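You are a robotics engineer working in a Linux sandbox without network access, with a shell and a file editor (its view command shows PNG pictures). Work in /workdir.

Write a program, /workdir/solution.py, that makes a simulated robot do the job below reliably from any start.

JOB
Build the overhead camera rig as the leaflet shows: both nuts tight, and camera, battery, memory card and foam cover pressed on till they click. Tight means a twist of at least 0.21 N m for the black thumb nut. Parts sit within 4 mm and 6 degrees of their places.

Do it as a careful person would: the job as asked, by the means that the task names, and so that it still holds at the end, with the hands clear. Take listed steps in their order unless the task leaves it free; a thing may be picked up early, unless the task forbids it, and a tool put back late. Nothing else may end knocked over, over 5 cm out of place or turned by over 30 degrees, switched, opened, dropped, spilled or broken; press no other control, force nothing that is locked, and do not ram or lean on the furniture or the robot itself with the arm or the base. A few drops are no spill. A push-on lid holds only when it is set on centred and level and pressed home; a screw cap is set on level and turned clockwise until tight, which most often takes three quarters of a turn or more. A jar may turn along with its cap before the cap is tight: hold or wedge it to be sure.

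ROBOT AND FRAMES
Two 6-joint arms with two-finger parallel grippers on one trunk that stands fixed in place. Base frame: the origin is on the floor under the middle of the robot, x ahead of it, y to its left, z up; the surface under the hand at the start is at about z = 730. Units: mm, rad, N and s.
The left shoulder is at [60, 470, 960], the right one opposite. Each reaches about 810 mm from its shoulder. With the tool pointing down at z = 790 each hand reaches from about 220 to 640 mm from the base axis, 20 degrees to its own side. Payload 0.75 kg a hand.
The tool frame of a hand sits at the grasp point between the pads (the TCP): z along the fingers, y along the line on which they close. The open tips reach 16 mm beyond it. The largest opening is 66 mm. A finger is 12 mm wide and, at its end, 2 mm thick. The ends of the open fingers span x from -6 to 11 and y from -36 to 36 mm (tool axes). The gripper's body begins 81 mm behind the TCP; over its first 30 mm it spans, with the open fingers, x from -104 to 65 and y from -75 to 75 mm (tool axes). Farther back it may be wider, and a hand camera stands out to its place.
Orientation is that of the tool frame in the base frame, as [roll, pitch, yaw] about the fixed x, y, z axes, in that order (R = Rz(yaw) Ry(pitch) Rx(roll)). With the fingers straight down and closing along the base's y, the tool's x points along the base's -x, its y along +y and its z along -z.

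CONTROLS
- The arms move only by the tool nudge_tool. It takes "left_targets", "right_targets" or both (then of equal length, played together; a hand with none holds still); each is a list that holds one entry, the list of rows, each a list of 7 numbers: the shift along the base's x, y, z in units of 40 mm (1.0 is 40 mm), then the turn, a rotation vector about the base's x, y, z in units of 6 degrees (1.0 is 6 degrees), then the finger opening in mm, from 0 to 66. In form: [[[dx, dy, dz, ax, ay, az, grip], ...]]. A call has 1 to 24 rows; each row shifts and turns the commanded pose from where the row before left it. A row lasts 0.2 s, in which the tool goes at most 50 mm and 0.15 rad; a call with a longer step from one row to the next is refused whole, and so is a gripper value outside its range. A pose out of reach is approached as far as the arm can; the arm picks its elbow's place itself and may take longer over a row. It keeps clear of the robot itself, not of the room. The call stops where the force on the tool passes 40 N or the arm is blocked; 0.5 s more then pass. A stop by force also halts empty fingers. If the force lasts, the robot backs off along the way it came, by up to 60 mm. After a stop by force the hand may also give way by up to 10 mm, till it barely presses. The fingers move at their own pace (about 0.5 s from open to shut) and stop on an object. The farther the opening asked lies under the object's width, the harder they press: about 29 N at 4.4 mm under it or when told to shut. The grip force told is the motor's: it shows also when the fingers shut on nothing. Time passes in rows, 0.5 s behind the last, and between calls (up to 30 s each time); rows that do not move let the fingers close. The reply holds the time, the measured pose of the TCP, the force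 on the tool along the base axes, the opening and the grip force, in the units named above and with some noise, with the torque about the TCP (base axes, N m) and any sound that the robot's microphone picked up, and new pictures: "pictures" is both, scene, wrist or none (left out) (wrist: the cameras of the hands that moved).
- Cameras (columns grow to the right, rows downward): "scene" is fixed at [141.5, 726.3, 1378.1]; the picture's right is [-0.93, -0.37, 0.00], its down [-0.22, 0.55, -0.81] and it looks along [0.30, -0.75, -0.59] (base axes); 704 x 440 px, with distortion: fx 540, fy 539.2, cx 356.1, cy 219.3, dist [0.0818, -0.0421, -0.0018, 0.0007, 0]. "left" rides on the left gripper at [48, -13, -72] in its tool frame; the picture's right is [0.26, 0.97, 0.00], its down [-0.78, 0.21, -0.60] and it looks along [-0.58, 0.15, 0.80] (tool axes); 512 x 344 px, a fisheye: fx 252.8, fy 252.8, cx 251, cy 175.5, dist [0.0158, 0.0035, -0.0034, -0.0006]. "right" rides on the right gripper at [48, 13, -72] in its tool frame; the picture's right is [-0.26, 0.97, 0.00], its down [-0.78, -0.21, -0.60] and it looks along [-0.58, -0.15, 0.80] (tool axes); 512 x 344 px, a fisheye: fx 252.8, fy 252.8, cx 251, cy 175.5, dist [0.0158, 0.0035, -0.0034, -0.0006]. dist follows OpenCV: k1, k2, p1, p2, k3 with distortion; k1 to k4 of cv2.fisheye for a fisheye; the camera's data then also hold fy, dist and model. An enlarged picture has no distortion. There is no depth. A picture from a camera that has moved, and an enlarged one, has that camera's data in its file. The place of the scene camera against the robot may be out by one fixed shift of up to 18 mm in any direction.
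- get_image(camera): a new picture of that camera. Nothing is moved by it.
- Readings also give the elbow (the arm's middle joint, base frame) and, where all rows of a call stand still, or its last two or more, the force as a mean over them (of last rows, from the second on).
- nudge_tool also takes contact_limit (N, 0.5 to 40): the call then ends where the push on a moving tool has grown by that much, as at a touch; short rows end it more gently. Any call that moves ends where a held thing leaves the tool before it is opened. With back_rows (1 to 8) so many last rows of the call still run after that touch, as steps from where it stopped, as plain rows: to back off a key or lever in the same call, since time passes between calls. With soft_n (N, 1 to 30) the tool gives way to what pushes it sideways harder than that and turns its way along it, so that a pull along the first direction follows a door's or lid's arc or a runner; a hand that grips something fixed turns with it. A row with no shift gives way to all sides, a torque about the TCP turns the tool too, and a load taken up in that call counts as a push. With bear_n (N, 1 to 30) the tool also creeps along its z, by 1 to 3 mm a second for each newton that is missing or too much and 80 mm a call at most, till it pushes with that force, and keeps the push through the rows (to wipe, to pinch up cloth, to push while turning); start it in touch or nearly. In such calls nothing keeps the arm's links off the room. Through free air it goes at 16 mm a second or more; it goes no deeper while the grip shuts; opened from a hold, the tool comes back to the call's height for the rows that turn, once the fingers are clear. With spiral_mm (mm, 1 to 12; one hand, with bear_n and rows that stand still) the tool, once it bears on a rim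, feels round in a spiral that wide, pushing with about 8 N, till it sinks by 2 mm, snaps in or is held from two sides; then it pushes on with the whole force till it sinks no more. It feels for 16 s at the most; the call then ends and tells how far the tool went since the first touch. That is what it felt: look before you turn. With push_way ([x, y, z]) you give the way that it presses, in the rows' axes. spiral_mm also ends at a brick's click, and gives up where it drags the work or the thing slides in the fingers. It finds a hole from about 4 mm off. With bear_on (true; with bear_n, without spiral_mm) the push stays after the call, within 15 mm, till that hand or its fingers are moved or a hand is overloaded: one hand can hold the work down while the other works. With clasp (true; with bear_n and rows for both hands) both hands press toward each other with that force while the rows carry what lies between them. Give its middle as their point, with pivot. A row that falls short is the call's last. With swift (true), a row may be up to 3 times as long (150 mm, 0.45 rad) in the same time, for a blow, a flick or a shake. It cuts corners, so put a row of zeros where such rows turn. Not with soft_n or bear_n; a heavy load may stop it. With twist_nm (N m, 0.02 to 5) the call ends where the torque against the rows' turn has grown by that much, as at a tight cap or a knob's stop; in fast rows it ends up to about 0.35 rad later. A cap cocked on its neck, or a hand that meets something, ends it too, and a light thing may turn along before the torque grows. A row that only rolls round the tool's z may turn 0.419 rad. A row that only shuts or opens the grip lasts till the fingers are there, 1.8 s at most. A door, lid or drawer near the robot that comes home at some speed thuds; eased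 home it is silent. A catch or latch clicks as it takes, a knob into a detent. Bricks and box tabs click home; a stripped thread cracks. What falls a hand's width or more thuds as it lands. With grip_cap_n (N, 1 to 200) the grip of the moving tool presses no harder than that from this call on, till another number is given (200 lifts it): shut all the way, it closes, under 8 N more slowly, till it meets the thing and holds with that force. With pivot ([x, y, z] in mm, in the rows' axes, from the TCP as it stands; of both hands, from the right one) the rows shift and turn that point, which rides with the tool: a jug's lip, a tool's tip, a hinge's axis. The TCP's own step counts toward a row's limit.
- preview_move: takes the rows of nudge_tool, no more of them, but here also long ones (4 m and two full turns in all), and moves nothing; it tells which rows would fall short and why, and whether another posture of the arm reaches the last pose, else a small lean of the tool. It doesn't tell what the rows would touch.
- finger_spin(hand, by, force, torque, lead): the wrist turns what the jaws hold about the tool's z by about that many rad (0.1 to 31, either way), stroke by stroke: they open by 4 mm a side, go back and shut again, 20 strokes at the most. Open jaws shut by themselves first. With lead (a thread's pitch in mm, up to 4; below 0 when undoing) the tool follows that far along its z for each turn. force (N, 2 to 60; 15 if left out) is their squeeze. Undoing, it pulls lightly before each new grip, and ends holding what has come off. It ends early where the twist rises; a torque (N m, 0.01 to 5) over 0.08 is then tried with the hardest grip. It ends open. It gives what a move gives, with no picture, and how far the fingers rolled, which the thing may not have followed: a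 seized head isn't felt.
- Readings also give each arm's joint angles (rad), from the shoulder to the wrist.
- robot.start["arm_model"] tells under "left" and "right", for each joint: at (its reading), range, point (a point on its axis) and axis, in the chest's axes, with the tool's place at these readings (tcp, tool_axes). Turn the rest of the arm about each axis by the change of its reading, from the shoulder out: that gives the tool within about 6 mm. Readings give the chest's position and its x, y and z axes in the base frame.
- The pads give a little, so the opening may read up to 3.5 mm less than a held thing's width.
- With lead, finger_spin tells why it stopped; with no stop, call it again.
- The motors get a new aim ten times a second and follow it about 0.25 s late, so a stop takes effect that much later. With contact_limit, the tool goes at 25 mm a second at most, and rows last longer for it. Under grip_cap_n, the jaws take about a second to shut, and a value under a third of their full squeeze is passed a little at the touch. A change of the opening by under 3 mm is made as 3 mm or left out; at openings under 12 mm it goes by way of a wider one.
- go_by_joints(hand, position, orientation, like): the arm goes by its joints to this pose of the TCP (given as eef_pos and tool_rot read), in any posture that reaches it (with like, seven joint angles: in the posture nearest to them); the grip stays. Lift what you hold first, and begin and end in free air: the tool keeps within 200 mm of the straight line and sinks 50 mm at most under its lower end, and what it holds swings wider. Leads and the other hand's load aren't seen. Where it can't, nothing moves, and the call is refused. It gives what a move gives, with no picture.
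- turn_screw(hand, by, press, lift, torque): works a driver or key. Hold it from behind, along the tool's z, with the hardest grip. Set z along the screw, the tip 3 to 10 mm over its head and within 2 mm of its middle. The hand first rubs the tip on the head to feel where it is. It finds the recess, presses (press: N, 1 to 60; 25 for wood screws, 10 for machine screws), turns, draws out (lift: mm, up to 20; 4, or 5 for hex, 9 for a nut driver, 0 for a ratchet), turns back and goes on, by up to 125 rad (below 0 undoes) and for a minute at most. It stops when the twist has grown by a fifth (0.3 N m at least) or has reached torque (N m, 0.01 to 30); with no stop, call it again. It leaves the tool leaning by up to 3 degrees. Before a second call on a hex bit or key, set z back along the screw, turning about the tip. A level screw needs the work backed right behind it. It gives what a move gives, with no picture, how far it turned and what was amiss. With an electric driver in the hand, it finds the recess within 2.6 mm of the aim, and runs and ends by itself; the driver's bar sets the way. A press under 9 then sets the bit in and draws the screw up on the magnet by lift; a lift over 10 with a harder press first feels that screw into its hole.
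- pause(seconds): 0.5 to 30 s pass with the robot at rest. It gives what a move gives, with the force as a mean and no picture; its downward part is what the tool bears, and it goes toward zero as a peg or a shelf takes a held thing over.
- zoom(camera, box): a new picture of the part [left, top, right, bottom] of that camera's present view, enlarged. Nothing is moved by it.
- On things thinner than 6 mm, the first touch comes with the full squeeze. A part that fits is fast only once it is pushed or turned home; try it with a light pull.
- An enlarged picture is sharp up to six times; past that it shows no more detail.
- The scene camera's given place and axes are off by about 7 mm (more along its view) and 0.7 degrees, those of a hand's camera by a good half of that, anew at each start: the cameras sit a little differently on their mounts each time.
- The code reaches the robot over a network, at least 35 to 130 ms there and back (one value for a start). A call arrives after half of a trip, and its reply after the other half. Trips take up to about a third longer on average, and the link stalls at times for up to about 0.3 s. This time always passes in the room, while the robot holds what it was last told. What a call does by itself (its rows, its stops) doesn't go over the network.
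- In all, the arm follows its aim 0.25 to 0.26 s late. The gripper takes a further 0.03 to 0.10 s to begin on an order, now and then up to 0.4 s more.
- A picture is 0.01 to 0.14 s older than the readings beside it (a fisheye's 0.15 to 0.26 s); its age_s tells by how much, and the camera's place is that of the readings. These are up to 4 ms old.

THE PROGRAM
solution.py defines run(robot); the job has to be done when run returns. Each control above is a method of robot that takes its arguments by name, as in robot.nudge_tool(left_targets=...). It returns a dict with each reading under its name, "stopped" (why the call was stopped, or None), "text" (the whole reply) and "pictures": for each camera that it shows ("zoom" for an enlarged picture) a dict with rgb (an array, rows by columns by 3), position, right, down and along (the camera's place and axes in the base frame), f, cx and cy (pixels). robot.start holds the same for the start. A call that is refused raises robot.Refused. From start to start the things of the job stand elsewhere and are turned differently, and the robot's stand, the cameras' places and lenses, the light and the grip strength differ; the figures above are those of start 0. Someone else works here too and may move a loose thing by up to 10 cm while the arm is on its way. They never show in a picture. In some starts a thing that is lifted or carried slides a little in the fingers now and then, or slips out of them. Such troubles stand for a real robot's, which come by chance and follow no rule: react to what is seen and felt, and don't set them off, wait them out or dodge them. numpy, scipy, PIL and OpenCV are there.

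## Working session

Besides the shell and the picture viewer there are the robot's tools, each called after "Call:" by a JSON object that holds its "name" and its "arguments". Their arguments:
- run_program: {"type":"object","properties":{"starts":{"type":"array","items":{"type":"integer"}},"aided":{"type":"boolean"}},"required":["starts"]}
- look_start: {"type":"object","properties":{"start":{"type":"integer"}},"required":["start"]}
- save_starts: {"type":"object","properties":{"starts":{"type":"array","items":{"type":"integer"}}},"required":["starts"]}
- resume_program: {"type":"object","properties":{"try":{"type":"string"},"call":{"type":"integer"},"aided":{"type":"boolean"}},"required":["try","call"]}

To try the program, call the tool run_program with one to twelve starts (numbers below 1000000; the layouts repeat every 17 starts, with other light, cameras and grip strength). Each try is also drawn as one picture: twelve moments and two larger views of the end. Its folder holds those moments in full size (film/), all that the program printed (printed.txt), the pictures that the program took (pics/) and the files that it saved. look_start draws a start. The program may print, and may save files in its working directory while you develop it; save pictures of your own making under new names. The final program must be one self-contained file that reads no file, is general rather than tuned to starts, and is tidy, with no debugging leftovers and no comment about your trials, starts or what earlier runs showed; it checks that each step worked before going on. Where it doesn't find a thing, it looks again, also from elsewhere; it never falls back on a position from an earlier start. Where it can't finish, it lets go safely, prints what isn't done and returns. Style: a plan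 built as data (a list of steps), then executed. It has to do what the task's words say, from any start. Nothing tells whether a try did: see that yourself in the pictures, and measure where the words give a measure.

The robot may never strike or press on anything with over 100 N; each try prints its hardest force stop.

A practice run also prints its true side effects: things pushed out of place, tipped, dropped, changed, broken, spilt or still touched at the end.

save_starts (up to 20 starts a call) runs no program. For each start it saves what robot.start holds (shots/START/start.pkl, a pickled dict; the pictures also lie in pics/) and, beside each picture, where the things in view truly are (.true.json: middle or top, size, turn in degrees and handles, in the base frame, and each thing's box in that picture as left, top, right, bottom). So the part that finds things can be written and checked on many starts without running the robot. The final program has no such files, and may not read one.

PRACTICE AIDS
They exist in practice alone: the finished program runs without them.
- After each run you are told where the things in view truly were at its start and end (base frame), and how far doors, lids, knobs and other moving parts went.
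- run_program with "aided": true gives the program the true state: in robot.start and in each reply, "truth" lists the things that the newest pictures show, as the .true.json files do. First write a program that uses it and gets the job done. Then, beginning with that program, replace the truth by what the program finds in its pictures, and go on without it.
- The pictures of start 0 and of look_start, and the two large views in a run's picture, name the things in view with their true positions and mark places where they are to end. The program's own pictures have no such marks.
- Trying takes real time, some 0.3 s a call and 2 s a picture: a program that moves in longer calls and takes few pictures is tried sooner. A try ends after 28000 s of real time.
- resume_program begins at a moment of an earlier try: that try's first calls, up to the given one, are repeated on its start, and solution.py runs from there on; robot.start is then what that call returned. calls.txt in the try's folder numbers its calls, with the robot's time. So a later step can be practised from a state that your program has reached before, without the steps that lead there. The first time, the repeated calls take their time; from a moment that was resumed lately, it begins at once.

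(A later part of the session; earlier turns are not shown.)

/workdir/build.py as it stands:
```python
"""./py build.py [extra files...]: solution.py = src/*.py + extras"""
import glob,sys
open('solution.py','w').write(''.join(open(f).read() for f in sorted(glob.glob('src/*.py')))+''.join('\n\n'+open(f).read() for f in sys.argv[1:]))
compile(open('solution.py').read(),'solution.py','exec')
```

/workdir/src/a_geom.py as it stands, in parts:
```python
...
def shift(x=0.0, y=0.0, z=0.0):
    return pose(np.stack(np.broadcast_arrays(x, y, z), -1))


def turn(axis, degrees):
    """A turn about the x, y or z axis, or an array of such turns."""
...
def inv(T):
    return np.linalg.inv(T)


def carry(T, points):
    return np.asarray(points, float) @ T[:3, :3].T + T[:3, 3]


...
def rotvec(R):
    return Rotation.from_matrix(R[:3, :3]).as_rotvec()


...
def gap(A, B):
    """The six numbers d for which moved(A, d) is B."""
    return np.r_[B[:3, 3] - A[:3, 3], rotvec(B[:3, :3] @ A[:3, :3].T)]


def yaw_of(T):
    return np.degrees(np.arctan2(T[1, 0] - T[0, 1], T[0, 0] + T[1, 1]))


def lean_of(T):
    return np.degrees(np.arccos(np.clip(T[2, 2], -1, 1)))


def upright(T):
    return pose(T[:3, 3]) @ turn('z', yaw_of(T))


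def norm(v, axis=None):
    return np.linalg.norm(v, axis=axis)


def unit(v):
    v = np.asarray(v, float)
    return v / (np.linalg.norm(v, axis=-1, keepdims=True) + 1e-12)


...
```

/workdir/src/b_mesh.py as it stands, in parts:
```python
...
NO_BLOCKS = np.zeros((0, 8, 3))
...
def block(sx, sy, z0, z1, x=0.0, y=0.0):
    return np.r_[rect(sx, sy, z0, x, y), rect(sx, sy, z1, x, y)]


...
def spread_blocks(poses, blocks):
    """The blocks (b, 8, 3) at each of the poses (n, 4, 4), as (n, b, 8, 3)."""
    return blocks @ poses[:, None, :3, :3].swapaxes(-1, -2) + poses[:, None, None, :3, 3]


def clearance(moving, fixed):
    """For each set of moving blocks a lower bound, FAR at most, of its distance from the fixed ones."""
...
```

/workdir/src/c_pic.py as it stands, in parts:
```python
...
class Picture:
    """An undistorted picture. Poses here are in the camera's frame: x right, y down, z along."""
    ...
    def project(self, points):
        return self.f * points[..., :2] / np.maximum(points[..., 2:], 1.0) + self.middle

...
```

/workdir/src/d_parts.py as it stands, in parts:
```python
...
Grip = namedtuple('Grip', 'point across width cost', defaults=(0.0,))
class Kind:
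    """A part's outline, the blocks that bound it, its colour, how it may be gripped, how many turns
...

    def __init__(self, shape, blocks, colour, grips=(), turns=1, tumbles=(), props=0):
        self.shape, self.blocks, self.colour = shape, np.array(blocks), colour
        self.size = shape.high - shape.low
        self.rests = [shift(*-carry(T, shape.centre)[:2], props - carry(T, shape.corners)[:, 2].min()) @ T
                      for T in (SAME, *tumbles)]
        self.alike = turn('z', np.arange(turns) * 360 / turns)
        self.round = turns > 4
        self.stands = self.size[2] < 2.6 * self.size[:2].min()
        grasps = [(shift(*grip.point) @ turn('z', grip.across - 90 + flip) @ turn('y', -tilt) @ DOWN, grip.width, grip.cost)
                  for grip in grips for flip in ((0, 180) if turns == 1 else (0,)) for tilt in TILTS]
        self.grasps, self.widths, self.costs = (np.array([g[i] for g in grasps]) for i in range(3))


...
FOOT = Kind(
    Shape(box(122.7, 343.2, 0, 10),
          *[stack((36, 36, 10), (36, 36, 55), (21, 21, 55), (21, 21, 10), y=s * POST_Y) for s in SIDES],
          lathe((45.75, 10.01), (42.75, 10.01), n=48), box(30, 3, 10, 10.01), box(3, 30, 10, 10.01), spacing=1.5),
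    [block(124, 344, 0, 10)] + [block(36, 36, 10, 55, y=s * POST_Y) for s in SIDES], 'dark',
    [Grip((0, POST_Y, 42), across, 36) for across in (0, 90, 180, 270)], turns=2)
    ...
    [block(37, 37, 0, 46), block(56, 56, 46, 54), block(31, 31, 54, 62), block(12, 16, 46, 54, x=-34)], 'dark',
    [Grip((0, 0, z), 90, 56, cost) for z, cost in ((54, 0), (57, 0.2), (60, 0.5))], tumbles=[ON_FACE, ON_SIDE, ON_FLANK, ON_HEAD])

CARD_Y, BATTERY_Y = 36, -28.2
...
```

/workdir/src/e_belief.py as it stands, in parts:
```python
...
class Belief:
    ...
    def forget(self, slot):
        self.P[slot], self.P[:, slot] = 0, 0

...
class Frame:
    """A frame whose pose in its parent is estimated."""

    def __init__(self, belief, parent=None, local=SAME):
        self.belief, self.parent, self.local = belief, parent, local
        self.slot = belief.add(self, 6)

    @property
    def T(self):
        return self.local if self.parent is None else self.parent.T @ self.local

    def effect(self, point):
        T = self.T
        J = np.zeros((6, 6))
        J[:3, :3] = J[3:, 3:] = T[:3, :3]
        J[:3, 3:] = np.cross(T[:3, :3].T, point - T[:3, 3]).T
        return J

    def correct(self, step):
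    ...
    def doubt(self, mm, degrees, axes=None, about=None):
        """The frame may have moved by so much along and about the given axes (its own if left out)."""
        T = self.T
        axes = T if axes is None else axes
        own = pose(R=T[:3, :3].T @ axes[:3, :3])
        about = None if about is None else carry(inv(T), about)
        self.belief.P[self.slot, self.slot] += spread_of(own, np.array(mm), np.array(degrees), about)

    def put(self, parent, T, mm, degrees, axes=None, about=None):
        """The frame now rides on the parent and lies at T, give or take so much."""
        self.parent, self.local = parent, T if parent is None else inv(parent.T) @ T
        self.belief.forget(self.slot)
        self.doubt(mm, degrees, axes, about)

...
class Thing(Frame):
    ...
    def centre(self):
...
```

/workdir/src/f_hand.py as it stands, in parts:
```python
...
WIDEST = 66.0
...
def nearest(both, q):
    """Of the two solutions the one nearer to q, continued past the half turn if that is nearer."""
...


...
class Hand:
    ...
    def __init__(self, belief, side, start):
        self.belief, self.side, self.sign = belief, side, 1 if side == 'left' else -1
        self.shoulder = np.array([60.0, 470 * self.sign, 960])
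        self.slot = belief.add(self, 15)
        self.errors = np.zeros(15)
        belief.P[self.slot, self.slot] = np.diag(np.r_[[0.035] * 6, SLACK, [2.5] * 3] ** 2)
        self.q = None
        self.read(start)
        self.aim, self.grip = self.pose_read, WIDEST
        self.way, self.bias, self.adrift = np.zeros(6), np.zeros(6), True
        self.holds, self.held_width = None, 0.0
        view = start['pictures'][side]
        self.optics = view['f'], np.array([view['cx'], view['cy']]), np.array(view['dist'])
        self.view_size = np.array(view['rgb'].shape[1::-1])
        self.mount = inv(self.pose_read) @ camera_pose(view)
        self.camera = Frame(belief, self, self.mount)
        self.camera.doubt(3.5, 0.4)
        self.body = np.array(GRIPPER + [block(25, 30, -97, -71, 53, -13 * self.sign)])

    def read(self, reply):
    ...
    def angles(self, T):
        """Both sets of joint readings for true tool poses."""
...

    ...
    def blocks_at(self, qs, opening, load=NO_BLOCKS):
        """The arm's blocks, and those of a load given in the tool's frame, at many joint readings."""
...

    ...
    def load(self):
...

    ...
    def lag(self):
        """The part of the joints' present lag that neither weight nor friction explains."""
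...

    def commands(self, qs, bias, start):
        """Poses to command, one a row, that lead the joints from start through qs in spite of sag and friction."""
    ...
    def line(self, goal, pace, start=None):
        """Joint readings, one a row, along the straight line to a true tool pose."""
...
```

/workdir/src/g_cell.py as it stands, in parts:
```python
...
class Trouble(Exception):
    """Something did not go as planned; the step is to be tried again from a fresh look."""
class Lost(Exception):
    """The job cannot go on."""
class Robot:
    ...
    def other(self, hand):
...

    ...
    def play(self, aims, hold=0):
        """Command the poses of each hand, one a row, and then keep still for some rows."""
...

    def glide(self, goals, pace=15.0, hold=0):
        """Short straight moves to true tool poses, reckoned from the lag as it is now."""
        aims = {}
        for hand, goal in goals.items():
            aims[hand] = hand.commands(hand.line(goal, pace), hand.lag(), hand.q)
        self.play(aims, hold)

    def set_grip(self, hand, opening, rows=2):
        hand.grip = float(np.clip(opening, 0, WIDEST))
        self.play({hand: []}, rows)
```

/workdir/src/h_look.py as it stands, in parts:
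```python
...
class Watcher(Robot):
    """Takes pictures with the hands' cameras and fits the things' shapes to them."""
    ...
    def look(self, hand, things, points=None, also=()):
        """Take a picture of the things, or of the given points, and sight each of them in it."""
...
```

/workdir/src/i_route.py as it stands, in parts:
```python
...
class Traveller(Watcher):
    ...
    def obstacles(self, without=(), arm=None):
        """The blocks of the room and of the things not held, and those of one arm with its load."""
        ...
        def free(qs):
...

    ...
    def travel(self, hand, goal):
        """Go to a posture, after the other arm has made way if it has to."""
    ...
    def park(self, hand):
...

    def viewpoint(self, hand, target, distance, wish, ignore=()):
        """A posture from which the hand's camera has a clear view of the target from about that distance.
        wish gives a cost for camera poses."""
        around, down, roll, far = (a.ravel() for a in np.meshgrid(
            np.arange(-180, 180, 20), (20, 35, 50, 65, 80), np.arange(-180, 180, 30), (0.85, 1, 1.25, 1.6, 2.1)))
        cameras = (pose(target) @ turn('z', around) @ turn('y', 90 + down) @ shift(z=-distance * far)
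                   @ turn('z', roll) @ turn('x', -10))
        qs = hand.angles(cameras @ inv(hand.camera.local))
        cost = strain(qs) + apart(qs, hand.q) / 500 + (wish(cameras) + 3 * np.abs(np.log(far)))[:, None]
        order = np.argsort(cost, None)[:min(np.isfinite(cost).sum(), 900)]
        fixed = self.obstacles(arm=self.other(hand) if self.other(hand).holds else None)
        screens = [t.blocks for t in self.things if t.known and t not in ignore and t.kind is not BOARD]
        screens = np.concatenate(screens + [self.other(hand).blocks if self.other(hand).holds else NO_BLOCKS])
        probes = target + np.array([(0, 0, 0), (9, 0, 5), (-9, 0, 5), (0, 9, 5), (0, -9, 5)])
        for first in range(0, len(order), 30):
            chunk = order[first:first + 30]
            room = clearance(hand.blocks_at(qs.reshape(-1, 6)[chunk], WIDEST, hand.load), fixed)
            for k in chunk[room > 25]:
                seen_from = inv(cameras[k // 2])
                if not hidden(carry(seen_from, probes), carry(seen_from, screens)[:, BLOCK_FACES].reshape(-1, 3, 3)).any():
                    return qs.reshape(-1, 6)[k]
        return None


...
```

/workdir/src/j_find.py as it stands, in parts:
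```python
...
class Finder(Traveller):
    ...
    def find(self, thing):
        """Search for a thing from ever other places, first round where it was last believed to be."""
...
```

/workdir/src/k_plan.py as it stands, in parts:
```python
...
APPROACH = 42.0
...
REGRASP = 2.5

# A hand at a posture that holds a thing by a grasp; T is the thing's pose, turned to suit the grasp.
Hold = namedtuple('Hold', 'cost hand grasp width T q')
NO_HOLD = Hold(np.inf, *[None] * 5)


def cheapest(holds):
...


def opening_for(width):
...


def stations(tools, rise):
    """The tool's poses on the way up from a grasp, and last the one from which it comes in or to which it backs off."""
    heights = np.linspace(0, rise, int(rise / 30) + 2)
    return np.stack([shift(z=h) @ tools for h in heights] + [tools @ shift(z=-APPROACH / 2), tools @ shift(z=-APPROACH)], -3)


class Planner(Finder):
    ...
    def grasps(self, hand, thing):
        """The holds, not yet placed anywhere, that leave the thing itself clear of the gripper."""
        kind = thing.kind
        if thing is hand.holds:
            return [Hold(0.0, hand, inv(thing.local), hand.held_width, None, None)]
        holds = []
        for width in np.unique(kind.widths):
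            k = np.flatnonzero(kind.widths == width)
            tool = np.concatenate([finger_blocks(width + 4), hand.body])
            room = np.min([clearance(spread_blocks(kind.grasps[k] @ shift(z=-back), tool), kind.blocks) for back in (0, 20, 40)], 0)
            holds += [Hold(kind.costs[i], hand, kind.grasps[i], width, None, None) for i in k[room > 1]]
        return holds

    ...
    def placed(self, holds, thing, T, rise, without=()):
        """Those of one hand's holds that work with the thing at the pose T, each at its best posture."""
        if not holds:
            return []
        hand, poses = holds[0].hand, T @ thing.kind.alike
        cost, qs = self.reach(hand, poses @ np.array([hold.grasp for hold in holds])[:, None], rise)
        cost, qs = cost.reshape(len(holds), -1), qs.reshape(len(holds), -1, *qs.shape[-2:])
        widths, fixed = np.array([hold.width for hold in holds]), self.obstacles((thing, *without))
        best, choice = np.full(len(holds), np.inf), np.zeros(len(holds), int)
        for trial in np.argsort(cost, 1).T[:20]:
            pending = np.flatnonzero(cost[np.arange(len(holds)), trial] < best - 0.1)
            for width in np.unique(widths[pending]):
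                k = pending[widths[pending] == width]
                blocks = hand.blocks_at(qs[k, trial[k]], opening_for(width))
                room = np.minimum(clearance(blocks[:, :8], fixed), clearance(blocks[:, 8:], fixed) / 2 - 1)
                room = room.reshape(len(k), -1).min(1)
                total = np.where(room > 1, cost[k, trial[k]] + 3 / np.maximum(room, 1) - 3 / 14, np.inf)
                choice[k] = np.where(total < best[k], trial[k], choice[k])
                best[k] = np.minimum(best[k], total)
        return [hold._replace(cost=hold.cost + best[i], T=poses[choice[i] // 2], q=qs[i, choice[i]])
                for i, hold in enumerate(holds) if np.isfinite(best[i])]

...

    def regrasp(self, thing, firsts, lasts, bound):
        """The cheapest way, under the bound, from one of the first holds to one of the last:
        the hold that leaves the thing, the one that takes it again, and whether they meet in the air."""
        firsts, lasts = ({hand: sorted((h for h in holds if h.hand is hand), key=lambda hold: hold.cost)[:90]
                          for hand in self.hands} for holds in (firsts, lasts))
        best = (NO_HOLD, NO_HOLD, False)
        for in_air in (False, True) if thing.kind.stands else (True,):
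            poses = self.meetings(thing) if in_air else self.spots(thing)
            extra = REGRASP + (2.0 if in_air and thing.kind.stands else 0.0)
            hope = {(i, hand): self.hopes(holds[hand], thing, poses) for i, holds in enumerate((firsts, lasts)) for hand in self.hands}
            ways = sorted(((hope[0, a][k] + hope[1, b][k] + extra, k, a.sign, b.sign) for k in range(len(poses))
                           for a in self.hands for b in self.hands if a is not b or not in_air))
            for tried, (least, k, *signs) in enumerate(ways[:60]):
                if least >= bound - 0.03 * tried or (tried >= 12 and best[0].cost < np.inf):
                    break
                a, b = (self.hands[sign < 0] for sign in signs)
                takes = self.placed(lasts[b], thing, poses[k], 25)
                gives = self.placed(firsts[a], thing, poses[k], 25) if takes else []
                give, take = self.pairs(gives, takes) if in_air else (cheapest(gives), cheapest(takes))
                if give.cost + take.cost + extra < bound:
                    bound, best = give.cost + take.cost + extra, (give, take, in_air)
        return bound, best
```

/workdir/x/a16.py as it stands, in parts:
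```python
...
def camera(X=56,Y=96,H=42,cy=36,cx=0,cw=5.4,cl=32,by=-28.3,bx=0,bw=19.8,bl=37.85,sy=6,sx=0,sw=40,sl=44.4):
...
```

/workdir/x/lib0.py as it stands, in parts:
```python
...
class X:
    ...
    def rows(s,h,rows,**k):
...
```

```bash
cd /workdir && cat runs/015_start2/calls.txt | head -12; tail -2 runs/015_start2/calls.txt; ./py - <<'E'
s=open('src/d_parts.py').read()
s=s.replace("((54, 0), (57, 0.2), (60, 0.5))], tumbles","((54, 0), (57, 0.2), (60, 0.5))]\n    + [Grip((0, 0, 24), across, 40, 1) for across in range(0, 180, 30)], tumbles")
open('src/d_parts.py','w').write(s)

s=open('src/e_belief.py').read()
s=s.replace('''    @property
    def blocks(self):
        return carry(self.T, self.kind.blocks)
''','''    def doubt(self, *how, **where):
        super().doubt(*how, **where)
        if self.kind.round:
            self.belief.forget(self.slot.stop - 1)

    @property
    def blocks(self):
        return carry(self.T, self.kind.blocks)
''')
open('src/e_belief.py','w').write(s)

s=open('src/k_plan.py').read()
s=s.replace("""# A hand at a posture that holds a thing by a grasp; T is the thing's pose, turned to suit the grasp.
Hold = namedtuple('Hold', 'cost hand grasp width T q')
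NO_HOLD = Hold(np.inf, *[None] * 5)
""","""# A hand that holds a thing by a grasp. T is the thing's pose, turned to suit the grasp; q holds the
# postures at the stations, and before is the same hold where the thing was earlier.
Hold = namedtuple('Hold', 'cost hand grasp width T q before', defaults=[None] * 6)
NO_HOLD = Hold(np.inf)
""")
s=s.replace("hand.held_width, None, None)]","hand.held_width)]").replace("kind.grasps[i], width, None, None)","kind.grasps[i], width)")
s=s.replace("q=qs[i, choice[i]])","q=qs[i, choice[i]], before=hold)")
s=s.replace("    def regrasp(self, thing, firsts, lasts, bound):","    def regrasp(self, thing, firsts, lasts, bound, penalty):")
s=s.replace("extra = REGRASP + (2.0","extra = penalty + (2.0")
s+='''
    def plan(self, thing, seat, rise, penalty):
        """The cost of bringing the thing to the seat, and the next thing to do for it: 'pick', 'insert' or
        'set down' with a hold, or 'pass' with two."""
        holder = thing.parent if thing.parent in self.hands else None
        grasps = {hand: self.grasps(hand, thing) for hand in self.hands}
        if holder:
            firsts = [Hold(0.0, holder, inv(thing.local), holder.held_width)]
        else:
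            firsts = [hold for hand in self.hands for hold in self.placed(grasps[hand], thing, thing.T, lift_for(thing))]
        direct = cheapest(hold for hand in self.hands
                          for hold in self.placed([first for first in firsts if first.hand is hand], thing, seat, rise))
        cost, give = direct.cost, NO_HOLD
        if cost > penalty + 1:
            lasts = [hold for hand in self.hands for hold in self.placed(grasps[hand], thing, seat, rise)]
            cost, (give, take, in_air) = self.regrasp(thing, firsts, lasts, cost, penalty)
        if np.isinf(cost):
            return cost, None, ()
        if not holder:
            return cost, 'pick', [(direct if give is NO_HOLD else give).before]
        if give is NO_HOLD:
            return cost, 'insert', [direct]
        return (cost, 'pass', [give, take]) if in_air else (cost, 'set down', [give])
'''
s=s.replace('''        if thing is hand.holds:
            return [Hold(0.0, hand, inv(thing.local), hand.held_width)]
''','')
s=s.replace('''def stations(''','''def lift_for(thing):
    """How far the thing has to rise to come free."""
    return 25.0 if thing.parent is None else 40.0


def stations(''')
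open('src/k_plan.py','w').write(s)

s=open('src/i_route.py').read()
s=s.replace("def viewpoint(self, hand, target, distance, wish, ignore=()):","def viewpoint(self, hand, target, distance, wish, ignore=(), avoid=NO_BLOCKS):")
s=s.replace("        fixed = self.obstacles(arm=self.other(hand) if self.other(hand).holds else None)\n","        fixed = np.concatenate([self.obstacles(arm=self.other(hand) if self.other(hand).holds else None), avoid])\n")
s=s.replace("wish gives a cost for camera poses.\"\"\"","wish gives a cost for camera poses; the ignored things may be in the view's way.\"\"\"")
s=s.replace("(20, 35, 50, 65, 80)","(8, 20, 35, 50, 65, 80)")
open('src/i_route.py','w').write(s)

s=open('src/g_cell.py').read()
s=s.replace('''    def glide(self, goals, pace=15.0, hold=0):
        """Short straight moves to true tool poses, reckoned from the lag as it is now."""
        aims = {}
        for hand, goal in goals.items():
            aims[hand] = hand.commands(hand.line(goal, pace), hand.lag(), hand.q)
        self.play(aims, hold)
''','''    def glide(self, goals, pace=15.0, hold=0):
        """Short straight moves to true tool poses, reckoned from the lag as it is now."""
        self.play({hand: hand.commands(hand.line(goal, pace), hand.lag(), hand.q) for hand, goal in goals.items()}, hold)

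    def lead(self, hand, start, goal, bias, pace=8.0):
        """Command a straight move on from the posture start, whatever holds the hand back; gives the posture aimed at."""
        qs = hand.line(goal, pace, start)
        self.play({hand: hand.commands(qs, bias, start)}, 1)
        return qs[-1]
''')
open('src/g_cell.py','w').write(s)
E
cat > src/m_skill.py <<'E'


# ---------------------------------------------------------------- taking and leaving things

def miss(T, goal, point):
    """How far a point that rides on T is from where it would be at the goal, and the turn between them in degrees."""
    return carry(goal @ inv(T), point) - point, np.degrees(gap(T, goal)[3:])


def around(point, size):
    return point + block(2 * size, 2 * size, -size, size)


class Handler(Planner):
    """Picks things up, passes them from hand to hand and sets them down."""

    def lose(self, thing):
        thing.put(None, thing.T, 30, 20)
        thing.known = False

    def inspect(self, hand, thing):
        """Look at a loose thing close by; if it is not there, it counts as lost."""
        seen = self.look(hand, [thing])[0]
        if seen is False:
            thing.doubt(4, 4, about=thing.centre)
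            seen = self.look(hand, [thing])[0]
        if seen is False:
            if thing.parent not in self.hands:
                self.lose(thing)
            raise Trouble('the %s is not where it was' % thing.name)

    def check_hold(self, hand):
        """Make sure that the thing is still in the fingers, and find how it sits there."""
        thing = hand.holds
        if hand.opening < max(hand.held_width - 7, 0.3 * hand.held_width):
            raise Trouble('the %s has slipped out' % thing.name)
        for mm, degrees in ((1, 1.5), (5, 9)):
            thing.doubt((mm, 0.2, mm), (degrees / 3, degrees, degrees / 3), hand.T, hand.T[:3, 3])
            if self.look(hand, [thing])[0] is not False:
                return
        raise Trouble('the %s does not show in the fingers' % thing.name)

    def approach(self, hold, thing):
        """Bring the open fingers round the thing, by sight."""
        hand, planned = hold.hand, hold.T @ hold.grasp
        grasp = inv(thing.T) @ planned
        hand.grip = opening_for(hold.width)
        self.travel(hand, hold.q[-1])
        self.inspect(hand, thing)
        if norm(gap(planned, thing.T @ grasp) * (1, 1, 1, 50, 50, 50)) > 9:
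            raise Trouble('the %s lies otherwise than it seemed to' % thing.name)
        hand.way_out = [planned @ shift(z=-APPROACH)]
        self.glide({hand: thing.T @ grasp @ shift(z=-26)})
        self.inspect(hand, thing)
        for _ in range(3):
            self.glide({hand: thing.T @ grasp}, 9, 1)
            off = norm(gap(hand.T, thing.T @ grasp)[:3])
            if off < 1.5:
                return
            if off > 7:
                break
        raise Trouble('the fingers do not get round the %s' % thing.name)

    def shut(self, hand, thing, width):
        self.set_grip(hand, max(width - thing.kind.squeeze, 0), 4)
        if not max(width - 7, 0.3 * width) < hand.opening < width + 3:
            hand.grip = opening_for(width)
            thing.doubt(3, 4, about=thing.centre)
            raise Trouble('the fingers did not shut on the %s' % thing.name)

    def take_over(self, hand, thing, width):
        aside = hand.T[:3, 1] @ (hand.T[:3, 3] - carry(thing.T, hand.grip_point))
        thing.put(hand, pose(aside * hand.T[:3, 1]) @ thing.T, (1.2, 0.7, 1.2), (1.5, 2.5, 2), hand.T, hand.T[:3, 3])
        hand.holds, hand.held_width = thing, width

    def pick(self, thing, hold):
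        hand, rise = hold.hand, lift_for(thing)
        hand.grip_point = carry(inv(thing.T) @ hold.T, hold.grasp[:3, 3])
        self.approach(hold, thing)
        self.shut(hand, thing, hold.width)
        if thing.parent is not None:
            thing.parent.doubt((1.5, 1.5, 0), (0, 0, 1))
        self.take_over(hand, thing, hold.width)
        hand.way_out = [shift(z=rise) @ hand.T]
        self.back_out(hand, 8)
        self.check_hold(hand)

    def back_out(self, hand, pace=12.0):
        """Leave a tight place by the way that was noted on going in."""
        while hand.way_out:
            self.glide({hand: hand.way_out.pop(0)}, pace)

    def release(self, hand):
        hand.holds = None
        self.set_grip(hand, opening_for(hand.held_width), 3)
        hand.way_out = [hand.T @ shift(z=-APPROACH)]
        self.back_out(hand)

    def hand_over(self, thing, give, take):
        self.travel(give.hand, give.q[0])
        self.check_hold(give.hand)
        T = thing.T @ inv(give.T) @ take.T
        take = take._replace(T=T, q=[nearest(take.hand.angles(T @ take.grasp @ shift(z=-APPROACH)), take.q[-1])])
        take.hand.grip_point = carry(inv(thing.T) @ T, take.grasp[:3, 3])
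        self.approach(take, thing)
        self.shut(take.hand, thing, take.width)
        take.hand.way_out = []
        self.take_over(take.hand, thing, take.width)
        self.release(give.hand)
        self.check_hold(take.hand)

    def set_down(self, thing, hold):
        hand = hold.hand
        self.travel(hand, hold.q[-3])
        self.check_hold(hand)
        goal = hold.T @ inv(thing.local)
        hand.way_out = [shift(z=25) @ goal]
        self.glide({hand: shift(z=6) @ goal})
        self.glide({hand: shift(z=-1.5) @ goal}, 4, 1)
        thing.put(None, shift(z=hold.T[2, 3] - thing.T[2, 3]) @ upright(thing.T), (1.5, 1.5, 0.4), (0.3, 0.3, 2))
        self.release(hand)
        self.inspect(hand, thing)

    def recover(self):
        """After a trouble: note what has left the fingers, and get the hands into free air."""
        for hand in self.hands:
            if hand.holds and hand.opening < max(hand.held_width - 7, 0.3 * hand.held_width):
                self.lose(hand.holds)
                hand.holds, hand.grip = None, opening_for(hand.held_width)
            if not hand.holds and hand.opening < hand.grip - 3:
                self.set_grip(hand, hand.grip, 3)
            self.back_out(hand)
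E
cat > src/n_fit.py <<'E'


# ---------------------------------------------------------------- putting parts in

class Seat:
    """Where a held part is to go: a pose on its base, reached along the base's upright axis."""

    def __init__(self, step, base, thing, hold):
        self.step, self.base, self.thing, self.hand = step, base, thing, hold.hand
        self.local = shift(z=-step.short) @ inv(base.T) @ hold.T

    def pose(self, height=0.0):
        return self.base.T @ shift(z=height) @ self.local

    def tool(self, height):
        return self.pose(height) @ inv(self.thing.local)

    @property
    def height(self):
        return (inv(self.pose()) @ self.thing.T)[2, 3]

    @property
    def mouth(self):
        """Where the part first meets its base."""
        return self.pose(self.step.depth)[:3, 3]

    def error(self):
        """How far the part's foot is off the axis, and how far it is turned, in degrees."""
        off = inv(self.pose()) @ self.thing.T
        return norm(off[:2, 3]), lean_of(off) if self.thing.kind.round else np.degrees(norm(rotvec(off)))


class Fitter(Handler):
    """Lines parts up by sight and slides them home by feel."""

    def post_watch(self, seat, hold):
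        """Bring the free hand's camera to see the mouth from across the holding hand's view."""
        hand, eye = seat.hand, self.other(seat.hand)
        view = unit((seat.mouth - hand.camera.T[:3, 3]) * (1, 1, 0))
        path = hand.blocks_at(hold.q, WIDEST).reshape(-1, 8, 3)
        q = self.viewpoint(eye, seat.mouth + (0, 0, 4), 170, lambda cameras: 1.5 * np.abs(cameras[:, :3, 2] @ view)
                           + 2 * np.abs(cameras[:, 2, 2] + 0.35), (seat.thing, seat.base), path)
        if q is None:
            return self.park(eye)
        eye.grip = WIDEST
        self.travel(eye, q)
        return eye

    def watch(self, seat, eye):
        """Sight the part and its base from both hands."""
        rig = [seat.base] + [t for t in self.things if t.built and t is not seat.base and norm(t.centre - seat.mouth) < 130]
        seen = []
        for hand in filter(None, (seat.hand, eye)):
            points = np.r_[around(seat.mouth, 32), around(seat.hand.T[:3, 3], 22)]
            seen.append(self.look(hand, [seat.thing] + rig, points)[:2])
        if not all(True in results for results in zip(*seen)):
            raise Trouble('the %s and its place do not both show' % seat.thing.name)

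    def line_up(self, seat, eye):
        """Hold the part square over the mouth, a little above it."""
        depth = seat.step.depth
        for height in (7, 5, 3.5, 6, 3.5, 6, 3.5):
            self.glide({seat.hand: seat.tool(depth + height)}, 6, 1)
            self.watch(seat, eye)
            mm, degrees = seat.error()
            if height < 6 and mm < 0.7 and degrees < 0.8:
                return

    def slide_in(self, seat):
        """Lower the part, by small steps at the mouth; True if it gets as low as it is to be held."""
        hand, step = seat.hand, seat.step
        bias, q, height = hand.lag(), hand.q, seat.height
        low = step.short - (0 if step.short else 2)
        while height > low:
            height = max(height - (4 if height > step.depth - 10 else 22), low)
            q = self.lead(hand, q, seat.tool(height), bias)
            if seat.height > height + 4.5:
                return False
        return True

    def insert(self, step, thing, hold):
        hand = hold.hand
        seat = Seat(step, self.built[step.base], thing, hold)
        self.travel(hand, hold.q[-3])
        self.check_hold(hand)
        eye = self.post_watch(seat, hold)
        self.watch(seat, eye)
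        for _ in range(4):
            self.line_up(seat, eye)
            hand.way_out = [seat.tool(step.depth + HOVER)]
            done = self.slide_in(seat)
            self.unsettle(seat.base)
            if done:
                break
            self.back_out(hand)
            self.check_hold(hand)
            self.watch(seat, eye)
        else:
            raise Trouble('the %s does not go in' % thing.name)
        thing.put(seat.base, seat.pose(), (0.5, 0.5, 4), 1.5)
        thing.name, thing.built = step.name, True
        self.built[step.name] = thing
        self.release(hand)
        for looker in filter(None, (hand, eye)):
            self.look(looker, [thing, seat.base])

    def unsettle(self, base):
        """A touch may have shifted the base in its own seat, and the foot on the board."""
        self.foot.doubt((1, 1, 0), (0, 0, 0.4))
        if base is not self.foot:
            base.doubt((0.3, 0.3, 0), (0.4, 0.4, 0.8))

    def mount(self, step):
        """Bring a part of the step's kind to its place, regrasping it as often as it takes."""
        for moves in range(8):
            spare = [t for t in self.things if t.kind is step.kind and not t.built]
            held = [t for t in spare if t.parent in self.hands]
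            for thing in spare:
                self.find(thing)
            seat = shift(z=step.short) @ self.built[step.base].T @ step.place
            best = (np.inf,)
            for thing in held or sorted(spare, key=lambda t: (t is not self.last, -t.centre[1])):
                best = min(best, (*self.plan(thing, seat, step.depth + HOVER - step.short, REGRASP + moves), thing),
                           key=lambda plan: plan[0])
                if best[0] < 9:
                    break
            if np.isinf(best[0]):
                raise Trouble('no way is seen to bring the %s to its place' % step.name)
            _, action, holds, self.last = best
            if action == 'insert':
                return self.insert(step, self.last, *holds)
            {'pick': self.pick, 'pass': self.hand_over, 'set down': self.set_down}[action](self.last, *holds)

    def draw_foot(self):
        """Draw the foot, by both its sockets, some way toward the place that the arms reach best."""
        foot = self.foot
        if abs(yaw_of(foot.T)) > 90:
            foot.put(None, foot.T @ turn('z', 180), (2, 2, 0.4), (0.2, 0.2, 0.5))
        self.built['foot'], foot.built = foot, True
        shifts = np.array([shift(-r * np.cos(a), -r * np.sin(a)) for r in (20, 30, 40) for a in np.radians([0, 15, 30, 45])])
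        room = clearance(spread_blocks(shifts @ foot.T, FOOT.blocks + (0, 0, 2)), self.obstacles([foot, self.board]))
        gain = norm(foot.T[:2, 3] - BEST_PLACE) - norm((shifts @ foot.T)[:, :2, 3] - BEST_PLACE, 1) - 99 * (room < 8)
        if gain.max() < 15:
            return
        move, holds = shifts[gain.argmax()], []
        for hand in self.hands:
            own = [hold for hold in self.placed(self.grasps(hand, foot), foot, foot.T, 0)
                   if (inv(foot.T) @ hold.T @ hold.grasp)[1, 3] * hand.sign > 0]
            holds.append(cheapest(self.placed(own, foot, move @ foot.T, 0)).before)
        if None in holds:
            return
        for hold in holds:
            self.approach(hold, foot)
        for hold in holds:
            self.shut(hold.hand, foot, hold.width)
        starts = [hand.T for hand in self.hands]
        self.glide({hand: shift(z=2) @ move @ hand.T for hand in self.hands}, 5, 1)
        went = np.mean([hand.T[:2, 3] - T[:2, 3] for hand, T in zip(self.hands, starts)], 0)
        foot.local = shift(*went) @ foot.local
        foot.doubt((3, 3, 0), (0, 0, 1))
        for hand in self.hands:
            hand.held_width = 36
            self.release(hand)
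        for hand in self.hands:
            self.look(hand, [foot])
E
./py - <<'E'
s=open('/workdir/src/n_fit.py').read()
s=s.replace("class Seat:","HOVER = 12.0\nBEST_PLACE = (495, -45)\n\n\nclass Seat:")
s=s.replace('''slides them home by feel."""
''','''slides them home by feel."""

    def __init__(self, robot):
        super().__init__(robot)
        self.built, self.last = {}, None
''')
open('/workdir/src/n_fit.py','w').write(s)
s=open('/workdir/src/f_hand.py').read()
s=s.replace("self.holds, self.held_width = None, 0.0","self.holds, self.held_width, self.grip_point, self.way_out = None, 0.0, None, []")
open('/workdir/src/f_hand.py','w').write(s)
s=open('/workdir/src/d_parts.py').read()
s=s.replace("tumbles=(), props=0):\n        self.shape, self.blocks, self.colour = shape, np.array(blocks), colour","tumbles=(), props=0, squeeze=8):\n        self.shape, self.blocks, self.colour, self.squeeze = shape, np.array(blocks), colour, squeeze")
open('/workdir/src/d_parts.py','w').write(s)
E
cat > src/z_run.py <<'E'


def carry_out(rig, action, *arguments):
    """Do one step, and after a trouble try it again from a fresh look."""
    for _ in range(6):
        try:
            rig.recover()
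            return action(*arguments)
        except Trouble as trouble:
            print('trouble:', trouble)
    raise Lost('gave up after repeated trouble')


def run(robot):
    rig = Fitter(robot)
    carry_out(rig, rig.survey)
    carry_out(rig, rig.draw_foot)
    for step in PLAN:
        carry_out(rig, rig.mount, step)
E
cat > x/hook.py <<'E'
# dev harness: logging, overlays, state saving / resuming
import pickle, io, os, time, json, traceback, functools
np.set_printoptions(precision=2, suppress=True, linewidth=220)
OPT = json.load(open('/workdir/opt.json'))
_log = open('log.txt', 'w', buffering=1)
class D: calls = 0; shots = 0; t = 0.0; last = None; drawn = None; rows = []
def say(*a): print('%6.1f #%d' % (D.t, D.calls), *a, file=_log)
def r1(v): return np.round(np.asarray(v, float), 1)
class Link:
    def __init__(s, robot): s.robot, s.Refused, s.start = robot, robot.Refused, robot.start
    def __getattr__(s, n):
        def f(**k):
            r = getattr(s.robot, n)(**k); D.calls += 1
            if 'time' in r:
                D.t = r['time']; D.last = r
                odd = [l for l in r['text'].splitlines() if not l.startswith(('time', 'left', 'right', 'chest'))]
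                if odd or r['stopped']: say('  REPLY', r['stopped'], odd)
                D.rows.append((D.calls, n, k, {a: b for a, b in r.items() if a not in ('text', 'pictures')}))
            return r
        return f
def flush_picture():
    if D.drawn is not None and D.drawn[1]:
        pic, items, name = D.drawn; im = np.ascontiguousarray((255 * (pic.rgb[..., ::-1] / 255.) ** 0.75).astype(np.uint8))
        for pts, ok in items:
            for u, v in pic.project(pts).round().astype(int):
                if 0 <= u < 512 and 0 <= v < 512: im[v, u] = (0, 255, 0) if ok else (255, 0, 255)
        os.makedirs('o', exist_ok=True); cv2.imwrite('o/%s.jpg' % name, cv2.rotate(im, cv2.ROTATE_180), [1, 92])
    D.drawn = None
_snap, _sight, _fit = Watcher.snap, Watcher.sight, Picture.fit
def snap(self, hand, *a, **k):
    flush_picture(); p = _snap(self, hand, *a, **k); D.drawn = (p, [], '%04d%s' % (D.calls, hand.side[0])); p.call = D.calls
    D.rows.append((D.calls, 'view', hand.side, {t.name + str(i): inv(hand.camera.T) @ t.T for i, t in enumerate(self.things) if t.known}))
    return p
def fit(self, *a, **k): D.fit = _fit(self, *a, **k); return D.fit
def sight(self, hand, picture, thing):
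    before = inv(hand.camera.T) @ thing.T; D.fit = None; r = _sight(self, hand, picture, thing)
    if D.fit is not None:
        g = gap(before, inv(hand.camera.T) @ thing.T if r else D.fit.T)
        if D.drawn and len(D.fit.points): D.drawn[1].append((D.fit.points, r))
        picture.notes = getattr(picture, 'notes', []) + ['%s%s %.2f (%.1f,%.1f)' % ('' if r else '!', thing.name, D.fit.score, norm(g[:3]), np.degrees(norm(g[3:])))]
    return r
Watcher.snap, Watcher.sight, Picture.fit = snap, sight, fit
def traced(cls, name, before=None, after=None):
    f = getattr(cls, name)
    @functools.wraps(f)
    def g(self, *a, **k):
        if before: say(before(self, *a, **k))
        r = f(self, *a, **k)
        if after: say(after(self, r, *a, **k))
        return r
    setattr(cls, name, g)
def tilt(g): return int(round(np.degrees(np.arccos(np.clip(-g[2, 2], -1, 1))) * np.sign(-g[2, 0] + 1e-9)))
def hs(h): return '%s tilt %d at %s w%d cost %.1f' % (h.hand.side, tilt(h.grasp), r1(h.grasp[:3, 3]), h.width, h.cost)
def notes(self, r, hand, *a, **k): return '    look %s ' % hand.side[0] + '; '.join(getattr(D.drawn[0], 'notes', []))
traced(Watcher, 'look', after=notes)
traced(Finder, 'scan', after=lambda s, r, hand, *a, **k: '  scan %s missing %s' % (hand.side, [t.name for t in s.things if not t.known]))
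for n in ('pick', 'set_down', 'hand_over'): traced(Handler, n, before=lambda s, t, *h, n=n: '  %s %s at %s: %s' % (n, t.name, r1(t.T[:3, 3]), ' -> '.join(map(hs, h))))
traced(Fitter, 'insert', before=lambda s, st, t, h: '  insert %s' % hs(h), after=lambda s, r, st, t, h: '  placed: off %s' % r1(gap(st.place, t.local) * [1, 1, 1, 57, 57, 57]))
traced(Handler, 'shut', after=lambda s, r, h, t, w: '    shut %.1f (w %d) force %.1f' % (h.opening, w, D.last[h.side + '_grip_force']))
traced(Robot, 'glide', after=lambda s, r, goals, *a: '    glide ' + ' '.join('%s err %s F %s' % (h.side[0], r1(gap(g, h.T) * [1, 1, 1, 57, 57, 57]), r1(h.force)) for h, g in goals.items()))
traced(Robot, 'lead', after=lambda s, r, h, q, g, *a: '    lead z %.1f err %s F %s M %s' % (g[2, 3], r1(gap(g, h.T) * [1, 1, 1, 57, 57, 57]), r1(h.force), h.moment))
traced(Fitter, 'watch', after=lambda s, r, seat, eye: '   watch h %.1f error %s' % (seat.height - seat.step.depth, np.round(seat.error(), 2)))
NAMES = {id(v): k for k, v in list(globals().items()) if isinstance(v, (Kind, type)) and k[0].isupper()}
class Saver(pickle.Pickler):
    def persistent_id(s, o):
        if isinstance(o, Link): return 'link'
        if isinstance(o, Kind): return NAMES[id(o)]
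    def reducer_override(s, o):
        if isinstance(o, type) and id(o) in NAMES and o.__module__ == Kind.__module__: return eval, (NAMES[id(o)],)
        return NotImplemented
def save(rig, k):
    os.makedirs('state', exist_ok=True); Saver(open('state/%02d.pkl' % k, 'wb')).dump((rig, k, D.calls, D.t))
    pickle.dump(D.rows, open('rows.pkl', 'wb'))
def restore(path, link):
    class U(pickle.Unpickler):
        def persistent_load(s, p): return link if p == 'link' else globals()[p]
        def find_class(s, m, n): return (lambda name: globals()[name]) if n == 'eval' else super().find_class(m, n)
    return U(open(path, 'rb')).load()
_print = print
def print(*a, **k):
    _print(*a, **k)
    if 'file' not in k: say('PRINT', *a)
def run(robot):
    link = Link(robot); first = -2
    if robot.start['time'] > 0:
        rig, first, D.calls, D.t = restore('/workdir/' + OPT['resume'], link)
    else: rig = Fitter(link)
    try:
        for k in range(first, OPT.get('until', len(PLAN))):
            save(rig, k + 2); say('STEP', k + 2, PLAN[k].name if k >= 0 else ('survey', 'foot')[k], 'cpu %.0f' % time.process_time())
            if k in OPT.get('skip', []): continue
            carry_out(rig, *([rig.survey], [rig.draw_foot])[k] if k < 0 else (rig.mount, PLAN[k]))
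        save(rig, k + 3); say('END', k + 3)
        if 'extra' in globals(): extra(rig)
    except Exception:
        say(traceback.format_exc()); _print(traceback.format_exc()[-700:])
    flush_picture(); pickle.dump(D.rows, open('rows.pkl', 'wb'))
    for t in rig.things: say('  belief', t.name, t.known, r1(t.centre), round(yaw_of(t.T), 1), round(lean_of(t.T), 1))
E
echo '{"until": 2}' > opt.json; ./py build.py x/hook.py
```

```text
1 1.4 s nudge_tool
2 1.4 s zoom
3 2.9 s nudge_tool
4 3.0 s zoom
5 3.8 s go_by_joints
6 5.6 s nudge_tool
7 5.7 s zoom
8 10.9 s nudge_tool
9 11.0 s zoom
10 16.4 s nudge_tool
11 17.4 s nudge_tool
12 17.4 s zoom
31 44.2 s nudge_tool
32 44.3 s zoom
```

Call:
{"name": "run_program", "arguments": {"starts": [4]}}

```text
start 4: the program ran to its end; ended at 328 s after 332 calls; force stops 0; side effects: none; picture: runs/017_start4/film.png
truly, at the start (base frame, mm): rig foot middle [568.0, -20.0, 769.0], turned -90.0 degrees; rig post middle [638.0, 310.0, 854.0], turned -90.0 degrees; spacer sleeve middle [330.0, 258.0, 760.0], turned -61.0 degrees; light panel middle [517.0, 223.0, 767.0], turned 64.0 degrees; diffuser middle [413.0, 331.0, 778.0], turned -90.0 degrees; rig post middle [638.0, 230.0, 854.0], turned -90.0 degrees; spacer sleeve middle [347.0, 192.0, 760.0], turned -135.0 degrees; light panel middle [542.0, 315.0, 767.0], turned -180.0 degrees; diffuser middle [413.0, 281.0, 778.0], turned -90.0 degrees; camera bridge middle [418.0, -20.0, 769.0], turned -90.0 degrees; camera lens middle [519.0, -246.0, 773.0], turned 2.0 degrees; microphone middle [638.0, -260.0, 784.0], turned -90.0 degrees; black thumb nut middle [367.0, -291.0, 750.0], turned 165.0 degrees; black thumb nut middle [441.0, -396.0,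 750.0], turned 151.0 degrees; film camera middle [543.0, -430.0, 760.0], turned 113.0 degrees; camera battery middle [638.0, -360.0, 771.0], turned -90.0 degrees
truly, at the end (base frame, mm): rig foot middle [529.0, -20.0, 769.0], turned -90.0 degrees; rig post middle [529.0, 130.0, 859.0], turned -91.0 degrees; spacer sleeve middle [330.0, 258.0, 760.0], turned -61.0 degrees; light panel middle [517.0, 223.0, 767.0], turned 64.0 degrees; diffuser middle [413.0, 331.0, 778.0], turned -90.0 degrees; rig post middle [529.0, -170.0, 859.0], turned 90.0 degrees; spacer sleeve middle [347.0, 192.0, 760.0], turned -135.0 degrees; light panel middle [542.0, 315.0, 767.0], turned -180.0 degrees; diffuser middle [413.0, 281.0, 778.0], turned -90.0 degrees; camera bridge middle [418.0, -20.0, 769.0], turned -90.0 degrees; camera lens middle [519.0, -246.0, 773.0], turned 2.0 degrees; microphone middle [638.0, -260.0, 784.0], turned -90.0 degrees; black thumb nut middle [367.0, -291.0, 750.0], turned 165.0 degrees; black thumb nut middle [441.0, -396.0, 750.0], turned 151.0 degrees; film camera middle [543.0, -430.0, 760.0], turned 113.0 degrees; camera battery middle [638.0, -360.0, 771.0], turned -90.0 degrees
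trouble: the fingers do not get round the foot
```

```bash
cd /workdir
grep -v belief runs/017_start4/log.txt | cut -c1-170 | head -110
```

```text
   0.0 #0 STEP 0 survey cpu 0
   5.6 #9   scan left missing ['camera', 'light panel', 'light panel', 'lens', 'sleeve', 'sleeve', 'foam cover', 'nut', 'nut']
   5.6 #9   scan right missing ['camera', 'light panel', 'light panel', 'lens', 'sleeve', 'sleeve', 'foam cover', 'nut', 'nut']
   5.6 #9   scan left missing ['camera', 'light panel', 'light panel', 'lens', 'sleeve', 'sleeve', 'foam cover', 'nut', 'nut']
   5.6 #9   scan right missing ['camera', 'light panel', 'light panel', 'lens', 'sleeve', 'sleeve', 'foam cover', 'nut', 'nut']
   5.6 #9   scan left missing ['camera', 'light panel', 'light panel', 'lens', 'sleeve', 'sleeve', 'foam cover', 'nut', 'nut']
   5.6 #9   scan right missing ['camera', 'light panel', 'light panel', 'lens', 'sleeve', 'sleeve', 'foam cover', 'nut', 'nut']
  10.2 #13   scan left missing ['camera', 'light panel', 'light panel', 'lens', 'sleeve', 'foam cover', 'nut', 'nut']
  15.8 #19   scan right missing ['light panel', 'light panel', 'sleeve', 'foam cover', 'nut', 'nut']
  20.2 #22   scan left missing ['light panel', 'light panel', 'sleeve', 'foam cover', 'nut', 'nut']
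  23.4 #26   scan right missing ['light panel', 'light panel', 'sleeve', 'foam cover', 'nut', 'nut']
  26.2 #30   scan left missing ['light panel', 'light panel', 'foam cover', 'nut', 'nut']
  30.7 #33   scan left missing ['light panel', 'light panel', 'foam cover', 'nut', 'nut']
  34.2 #37   scan right missing ['light panel', 'light panel', 'foam cover', 'nut', 'nut']
  36.8 #40   scan right missing ['light panel', 'light panel', 'foam cover', 'nut', 'nut']
  41.6 #45   scan left missing ['light panel', 'foam cover', 'nut', 'nut']
  45.7 #47   scan left missing ['light panel', 'foam cover', 'nut', 'nut']
  50.5 #50   scan left missing ['light panel', 'foam cover', 'nut', 'nut']
  52.9 #54   scan right missing ['light panel', 'foam cover', 'nut', 'nut']
  58.1 #57   scan right missing ['light panel', 'foam cover', 'nut', 'nut']
  61.1 #61   scan left missing ['light panel', 'nut']
  64.0 #63   scan left missing ['light panel', 'nut']
  69.7 #65   scan right missing ['light panel', 'nut']
  72.1 #67   scan right missing ['light panel', 'nut']
  72.1 #67   scan right missing ['light panel', 'nut']
  72.1 #67   scan right missing ['light panel', 'nut']
  75.5 #69   scan left missing ['light panel', 'nut']
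  80.8 #72   scan left missing ['light panel', 'nut']
  84.2 #75   scan right missing ['light panel', 'nut']
  89.1 #78   scan right missing ['light panel', 'nut']
  93.8 #82   scan left missing ['light panel', 'nut']
  98.8 #84   scan left missing ['light panel', 'nut']
 104.8 #86   scan right missing ['light panel', 'nut']
 108.3 #88   scan right missing ['light panel', 'nut']
 108.3 #88   scan right missing ['light panel', 'nut']
 108.3 #88   scan right missing ['light panel', 'nut']
 113.2 #91   scan left missing ['nut']
 116.9 #93   scan left missing ['nut']
 119.4 #95   scan left missing ['nut']
 123.2 #98   scan right missing ['nut']
 125.4 #101   scan right missing ['nut']
 128.0 #103   scan left missing ['nut']
 132.7 #105   scan left missing ['nut']
 135.6 #108   scan right missing ['nut']
 139.8 #110   scan right missing ['nut']
 139.8 #110   scan right missing ['nut']
 139.8 #110   scan right missing ['nut']
 142.9 #112   scan left missing ['nut']
 145.6 #114   scan left missing ['nut']
 149.7 #117   scan right missing ['nut']
 152.4 #120   scan right missing ['nut']
 156.7 #123   scan left missing []
 156.7 #123 STEP 1 foot cpu 33
 160.8 #125     look l foot 0.84 (1.2,0.2)
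 161.9 #126     glide l err [-1.4  0.7  0.3 -0.1 -0.3 -0.3] F [-2.6  1.9  0.5]
 161.9 #127     look l foot 0.86 (0.4,0.1)
 163.6 #128     glide l err [ 1.6 -2.2  1.1  0.   0.1 -0.4] F [-3.   2.6  1.3]
 164.6 #129     glide l err [-2.6  1.6 -3.4  0.   0.4  0.1] F [ 3.5 -4.  -2.7]
 165.5 #130     glide l err [ 1.   0.6  1.8  0.  -0.3  0.2] F [-3.5  2.2  1.3]
 165.5 #130 PRINT trouble: the fingers do not get round the foot
 166.9 #131     glide l err [-1.   0.4 -2.3  0.3  0.2  0.1] F [ 3.  -3.7 -0.7]
 168.2 #133     look l foot 0.84 (0.3,0.1)
 169.2 #134     glide l err [-0.1 -0.   1.8 -0.   0.2  0. ] F [-3.7  2.9  0.8]
 169.2 #135     look l foot 0.85 (0.9,0.1)
 170.9 #136     glide l err [ 0.6 -0.9 -0.2 -0.1  0.2  0.1] F [-2.8  2.8  0.9]
 177.7 #139     look r foot 0.83 (1.1,0.2)
 178.8 #140     glide r err [ 1.7 -0.7  0.8  0.   0.2  0.1] F [-4.3 -2.9  0. ]
 178.8 #141     look r foot 0.77 (0.6,0.1)
 180.5 #142     glide r err [ 0.3 -0.1 -0.2 -0.   0.1  0.2] F [-3.5 -2.7  0.4]
 182.1 #143     shut 36.0 (w 36) force 26.3
 183.6 #144     shut 36.0 (w 36) force 31.6
 186.2 #145     glide l err [ 0.3  0.7 -2.  -0.1  0.1 -0.2] F [ 9.9 -6.4 -6. ] r err [ 1.   0.6 -2.2  0.2 -0.3 -0.2] F [11.9  6.9 -4. ]
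 189.0 #147     glide l err [-0.7  0.2 -0.6  0.4  0.1 -0.1] F [ 2.3 -3.5 -1.2]
 191.7 #149     glide r err [-0.4 -0.4 -0.2 -0.2  0.1  0.3] F [ 3.3  1.2 -1.3]
 191.7 #150     look l foot 0.85 (0.4,0.1)
 191.7 #151     look r foot 0.80 (0.6,0.1)
 191.7 #151 STEP 2 left post cpu 33
 191.7 #151   pick post at [644.7 307.8 749.5]: left tilt 75 at [  0.   0. 120.] w20 cost 0.2
 195.6 #153     look l post 0.82 (2.8,0.3)
 196.5 #154     glide l err [-0.8 -0.6  1.  -0.1  0.  -0.1] F [-2.3  1.5  1.2]
 196.5 #155     look l post 0.84 (0.3,0.0)
 198.0 #156     glide l err [-0.2  0.5  0.8 -0.1  0.  -0.1] F [-2.9  1.1  1.1]
 199.6 #157     shut 19.1 (w 20) force 31.9
 201.3 #158     glide l err [-1.8  1.4 -5.2 -0.3  0.3  0.1] F [ 2.6 -0.9 -3.8]
 201.3 #159     look l post 0.83 (1.0,2.8)
 201.3 #159   insert left tilt 75 at [ -0.3  -0.8 120.7] w20 cost 0.2
 204.5 #161     look l post 0.86 (0.9,0.5)
 208.8 #163     look l post 0.86 (0.3,0.1)
 208.8 #164     look r post 0.62 (1.5,0.5); foot 0.89 (1.4,0.2)
 208.8 #164    watch h 7.3 error [3.54 0.41]
 210.1 #165     glide l err [ 1.7  1.6  1.1 -0.4  0.2 -0. ] F [-1.2  1.6 -0.7]
 210.1 #166     look l post 0.85 (0.1,0.1)
 210.1 #167     look r post 0.62 (0.4,0.3); foot 0.90 (0.1,0.0)
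 210.1 #167    watch h 7.4 error [1.41 0.47]
 211.2 #168     glide l err [-1.1 -0.4  1.9  0.  -0.  -0.2] F [-1.5  2.8 -0.3]
 211.2 #169     look l post 0.84 (0.1,0.0)
 211.2 #170     look r post 0.64 (0.4,0.2); foot 0.89 (0.1,0.0)
 211.2 #170    watch h 6.4 error [1.45 0.22]
 212.4 #171     glide l err [ 0.6  0.5  0.7  0.4 -0.  -0.3] F [-1.7  1.9  0.2]
 212.4 #172     look l post 0.83 (0.0,0.0)
 212.4 #173     look r post 0.65 (0.3,0.1); foot 0.89 (0.1,0.0)
 212.4 #173    watch h 3.3 error [1.28 0.51]
 213.6 #174     glide l err [-0.6 -0.9  0.5 -0.3 -0.1  0.2] F [ 0.1  0.4 -2.4]
 213.6 #175     look l post 0.85 (0.0,0.0)
 213.6 #176     look r post 0.65 (0.1,0.1); foot 0.90 (0.1,0.0)
 213.6 #176    watch h 5.9 error [1.8  0.43]
 214.8 #177     glide l err [ 0.5  0.3  1.7  0.1  0.1 -0.2] F [ 0.8 -0.9 -0.3]
 214.8 #178     look l post 0.83 (0.0,0.0)
 214.8 #179     look r post 0.67 (0.1,0.1); foot 0.90 (0.1,0.0)
 214.8 #179    watch h 4.2 error [0.8  0.25]
```

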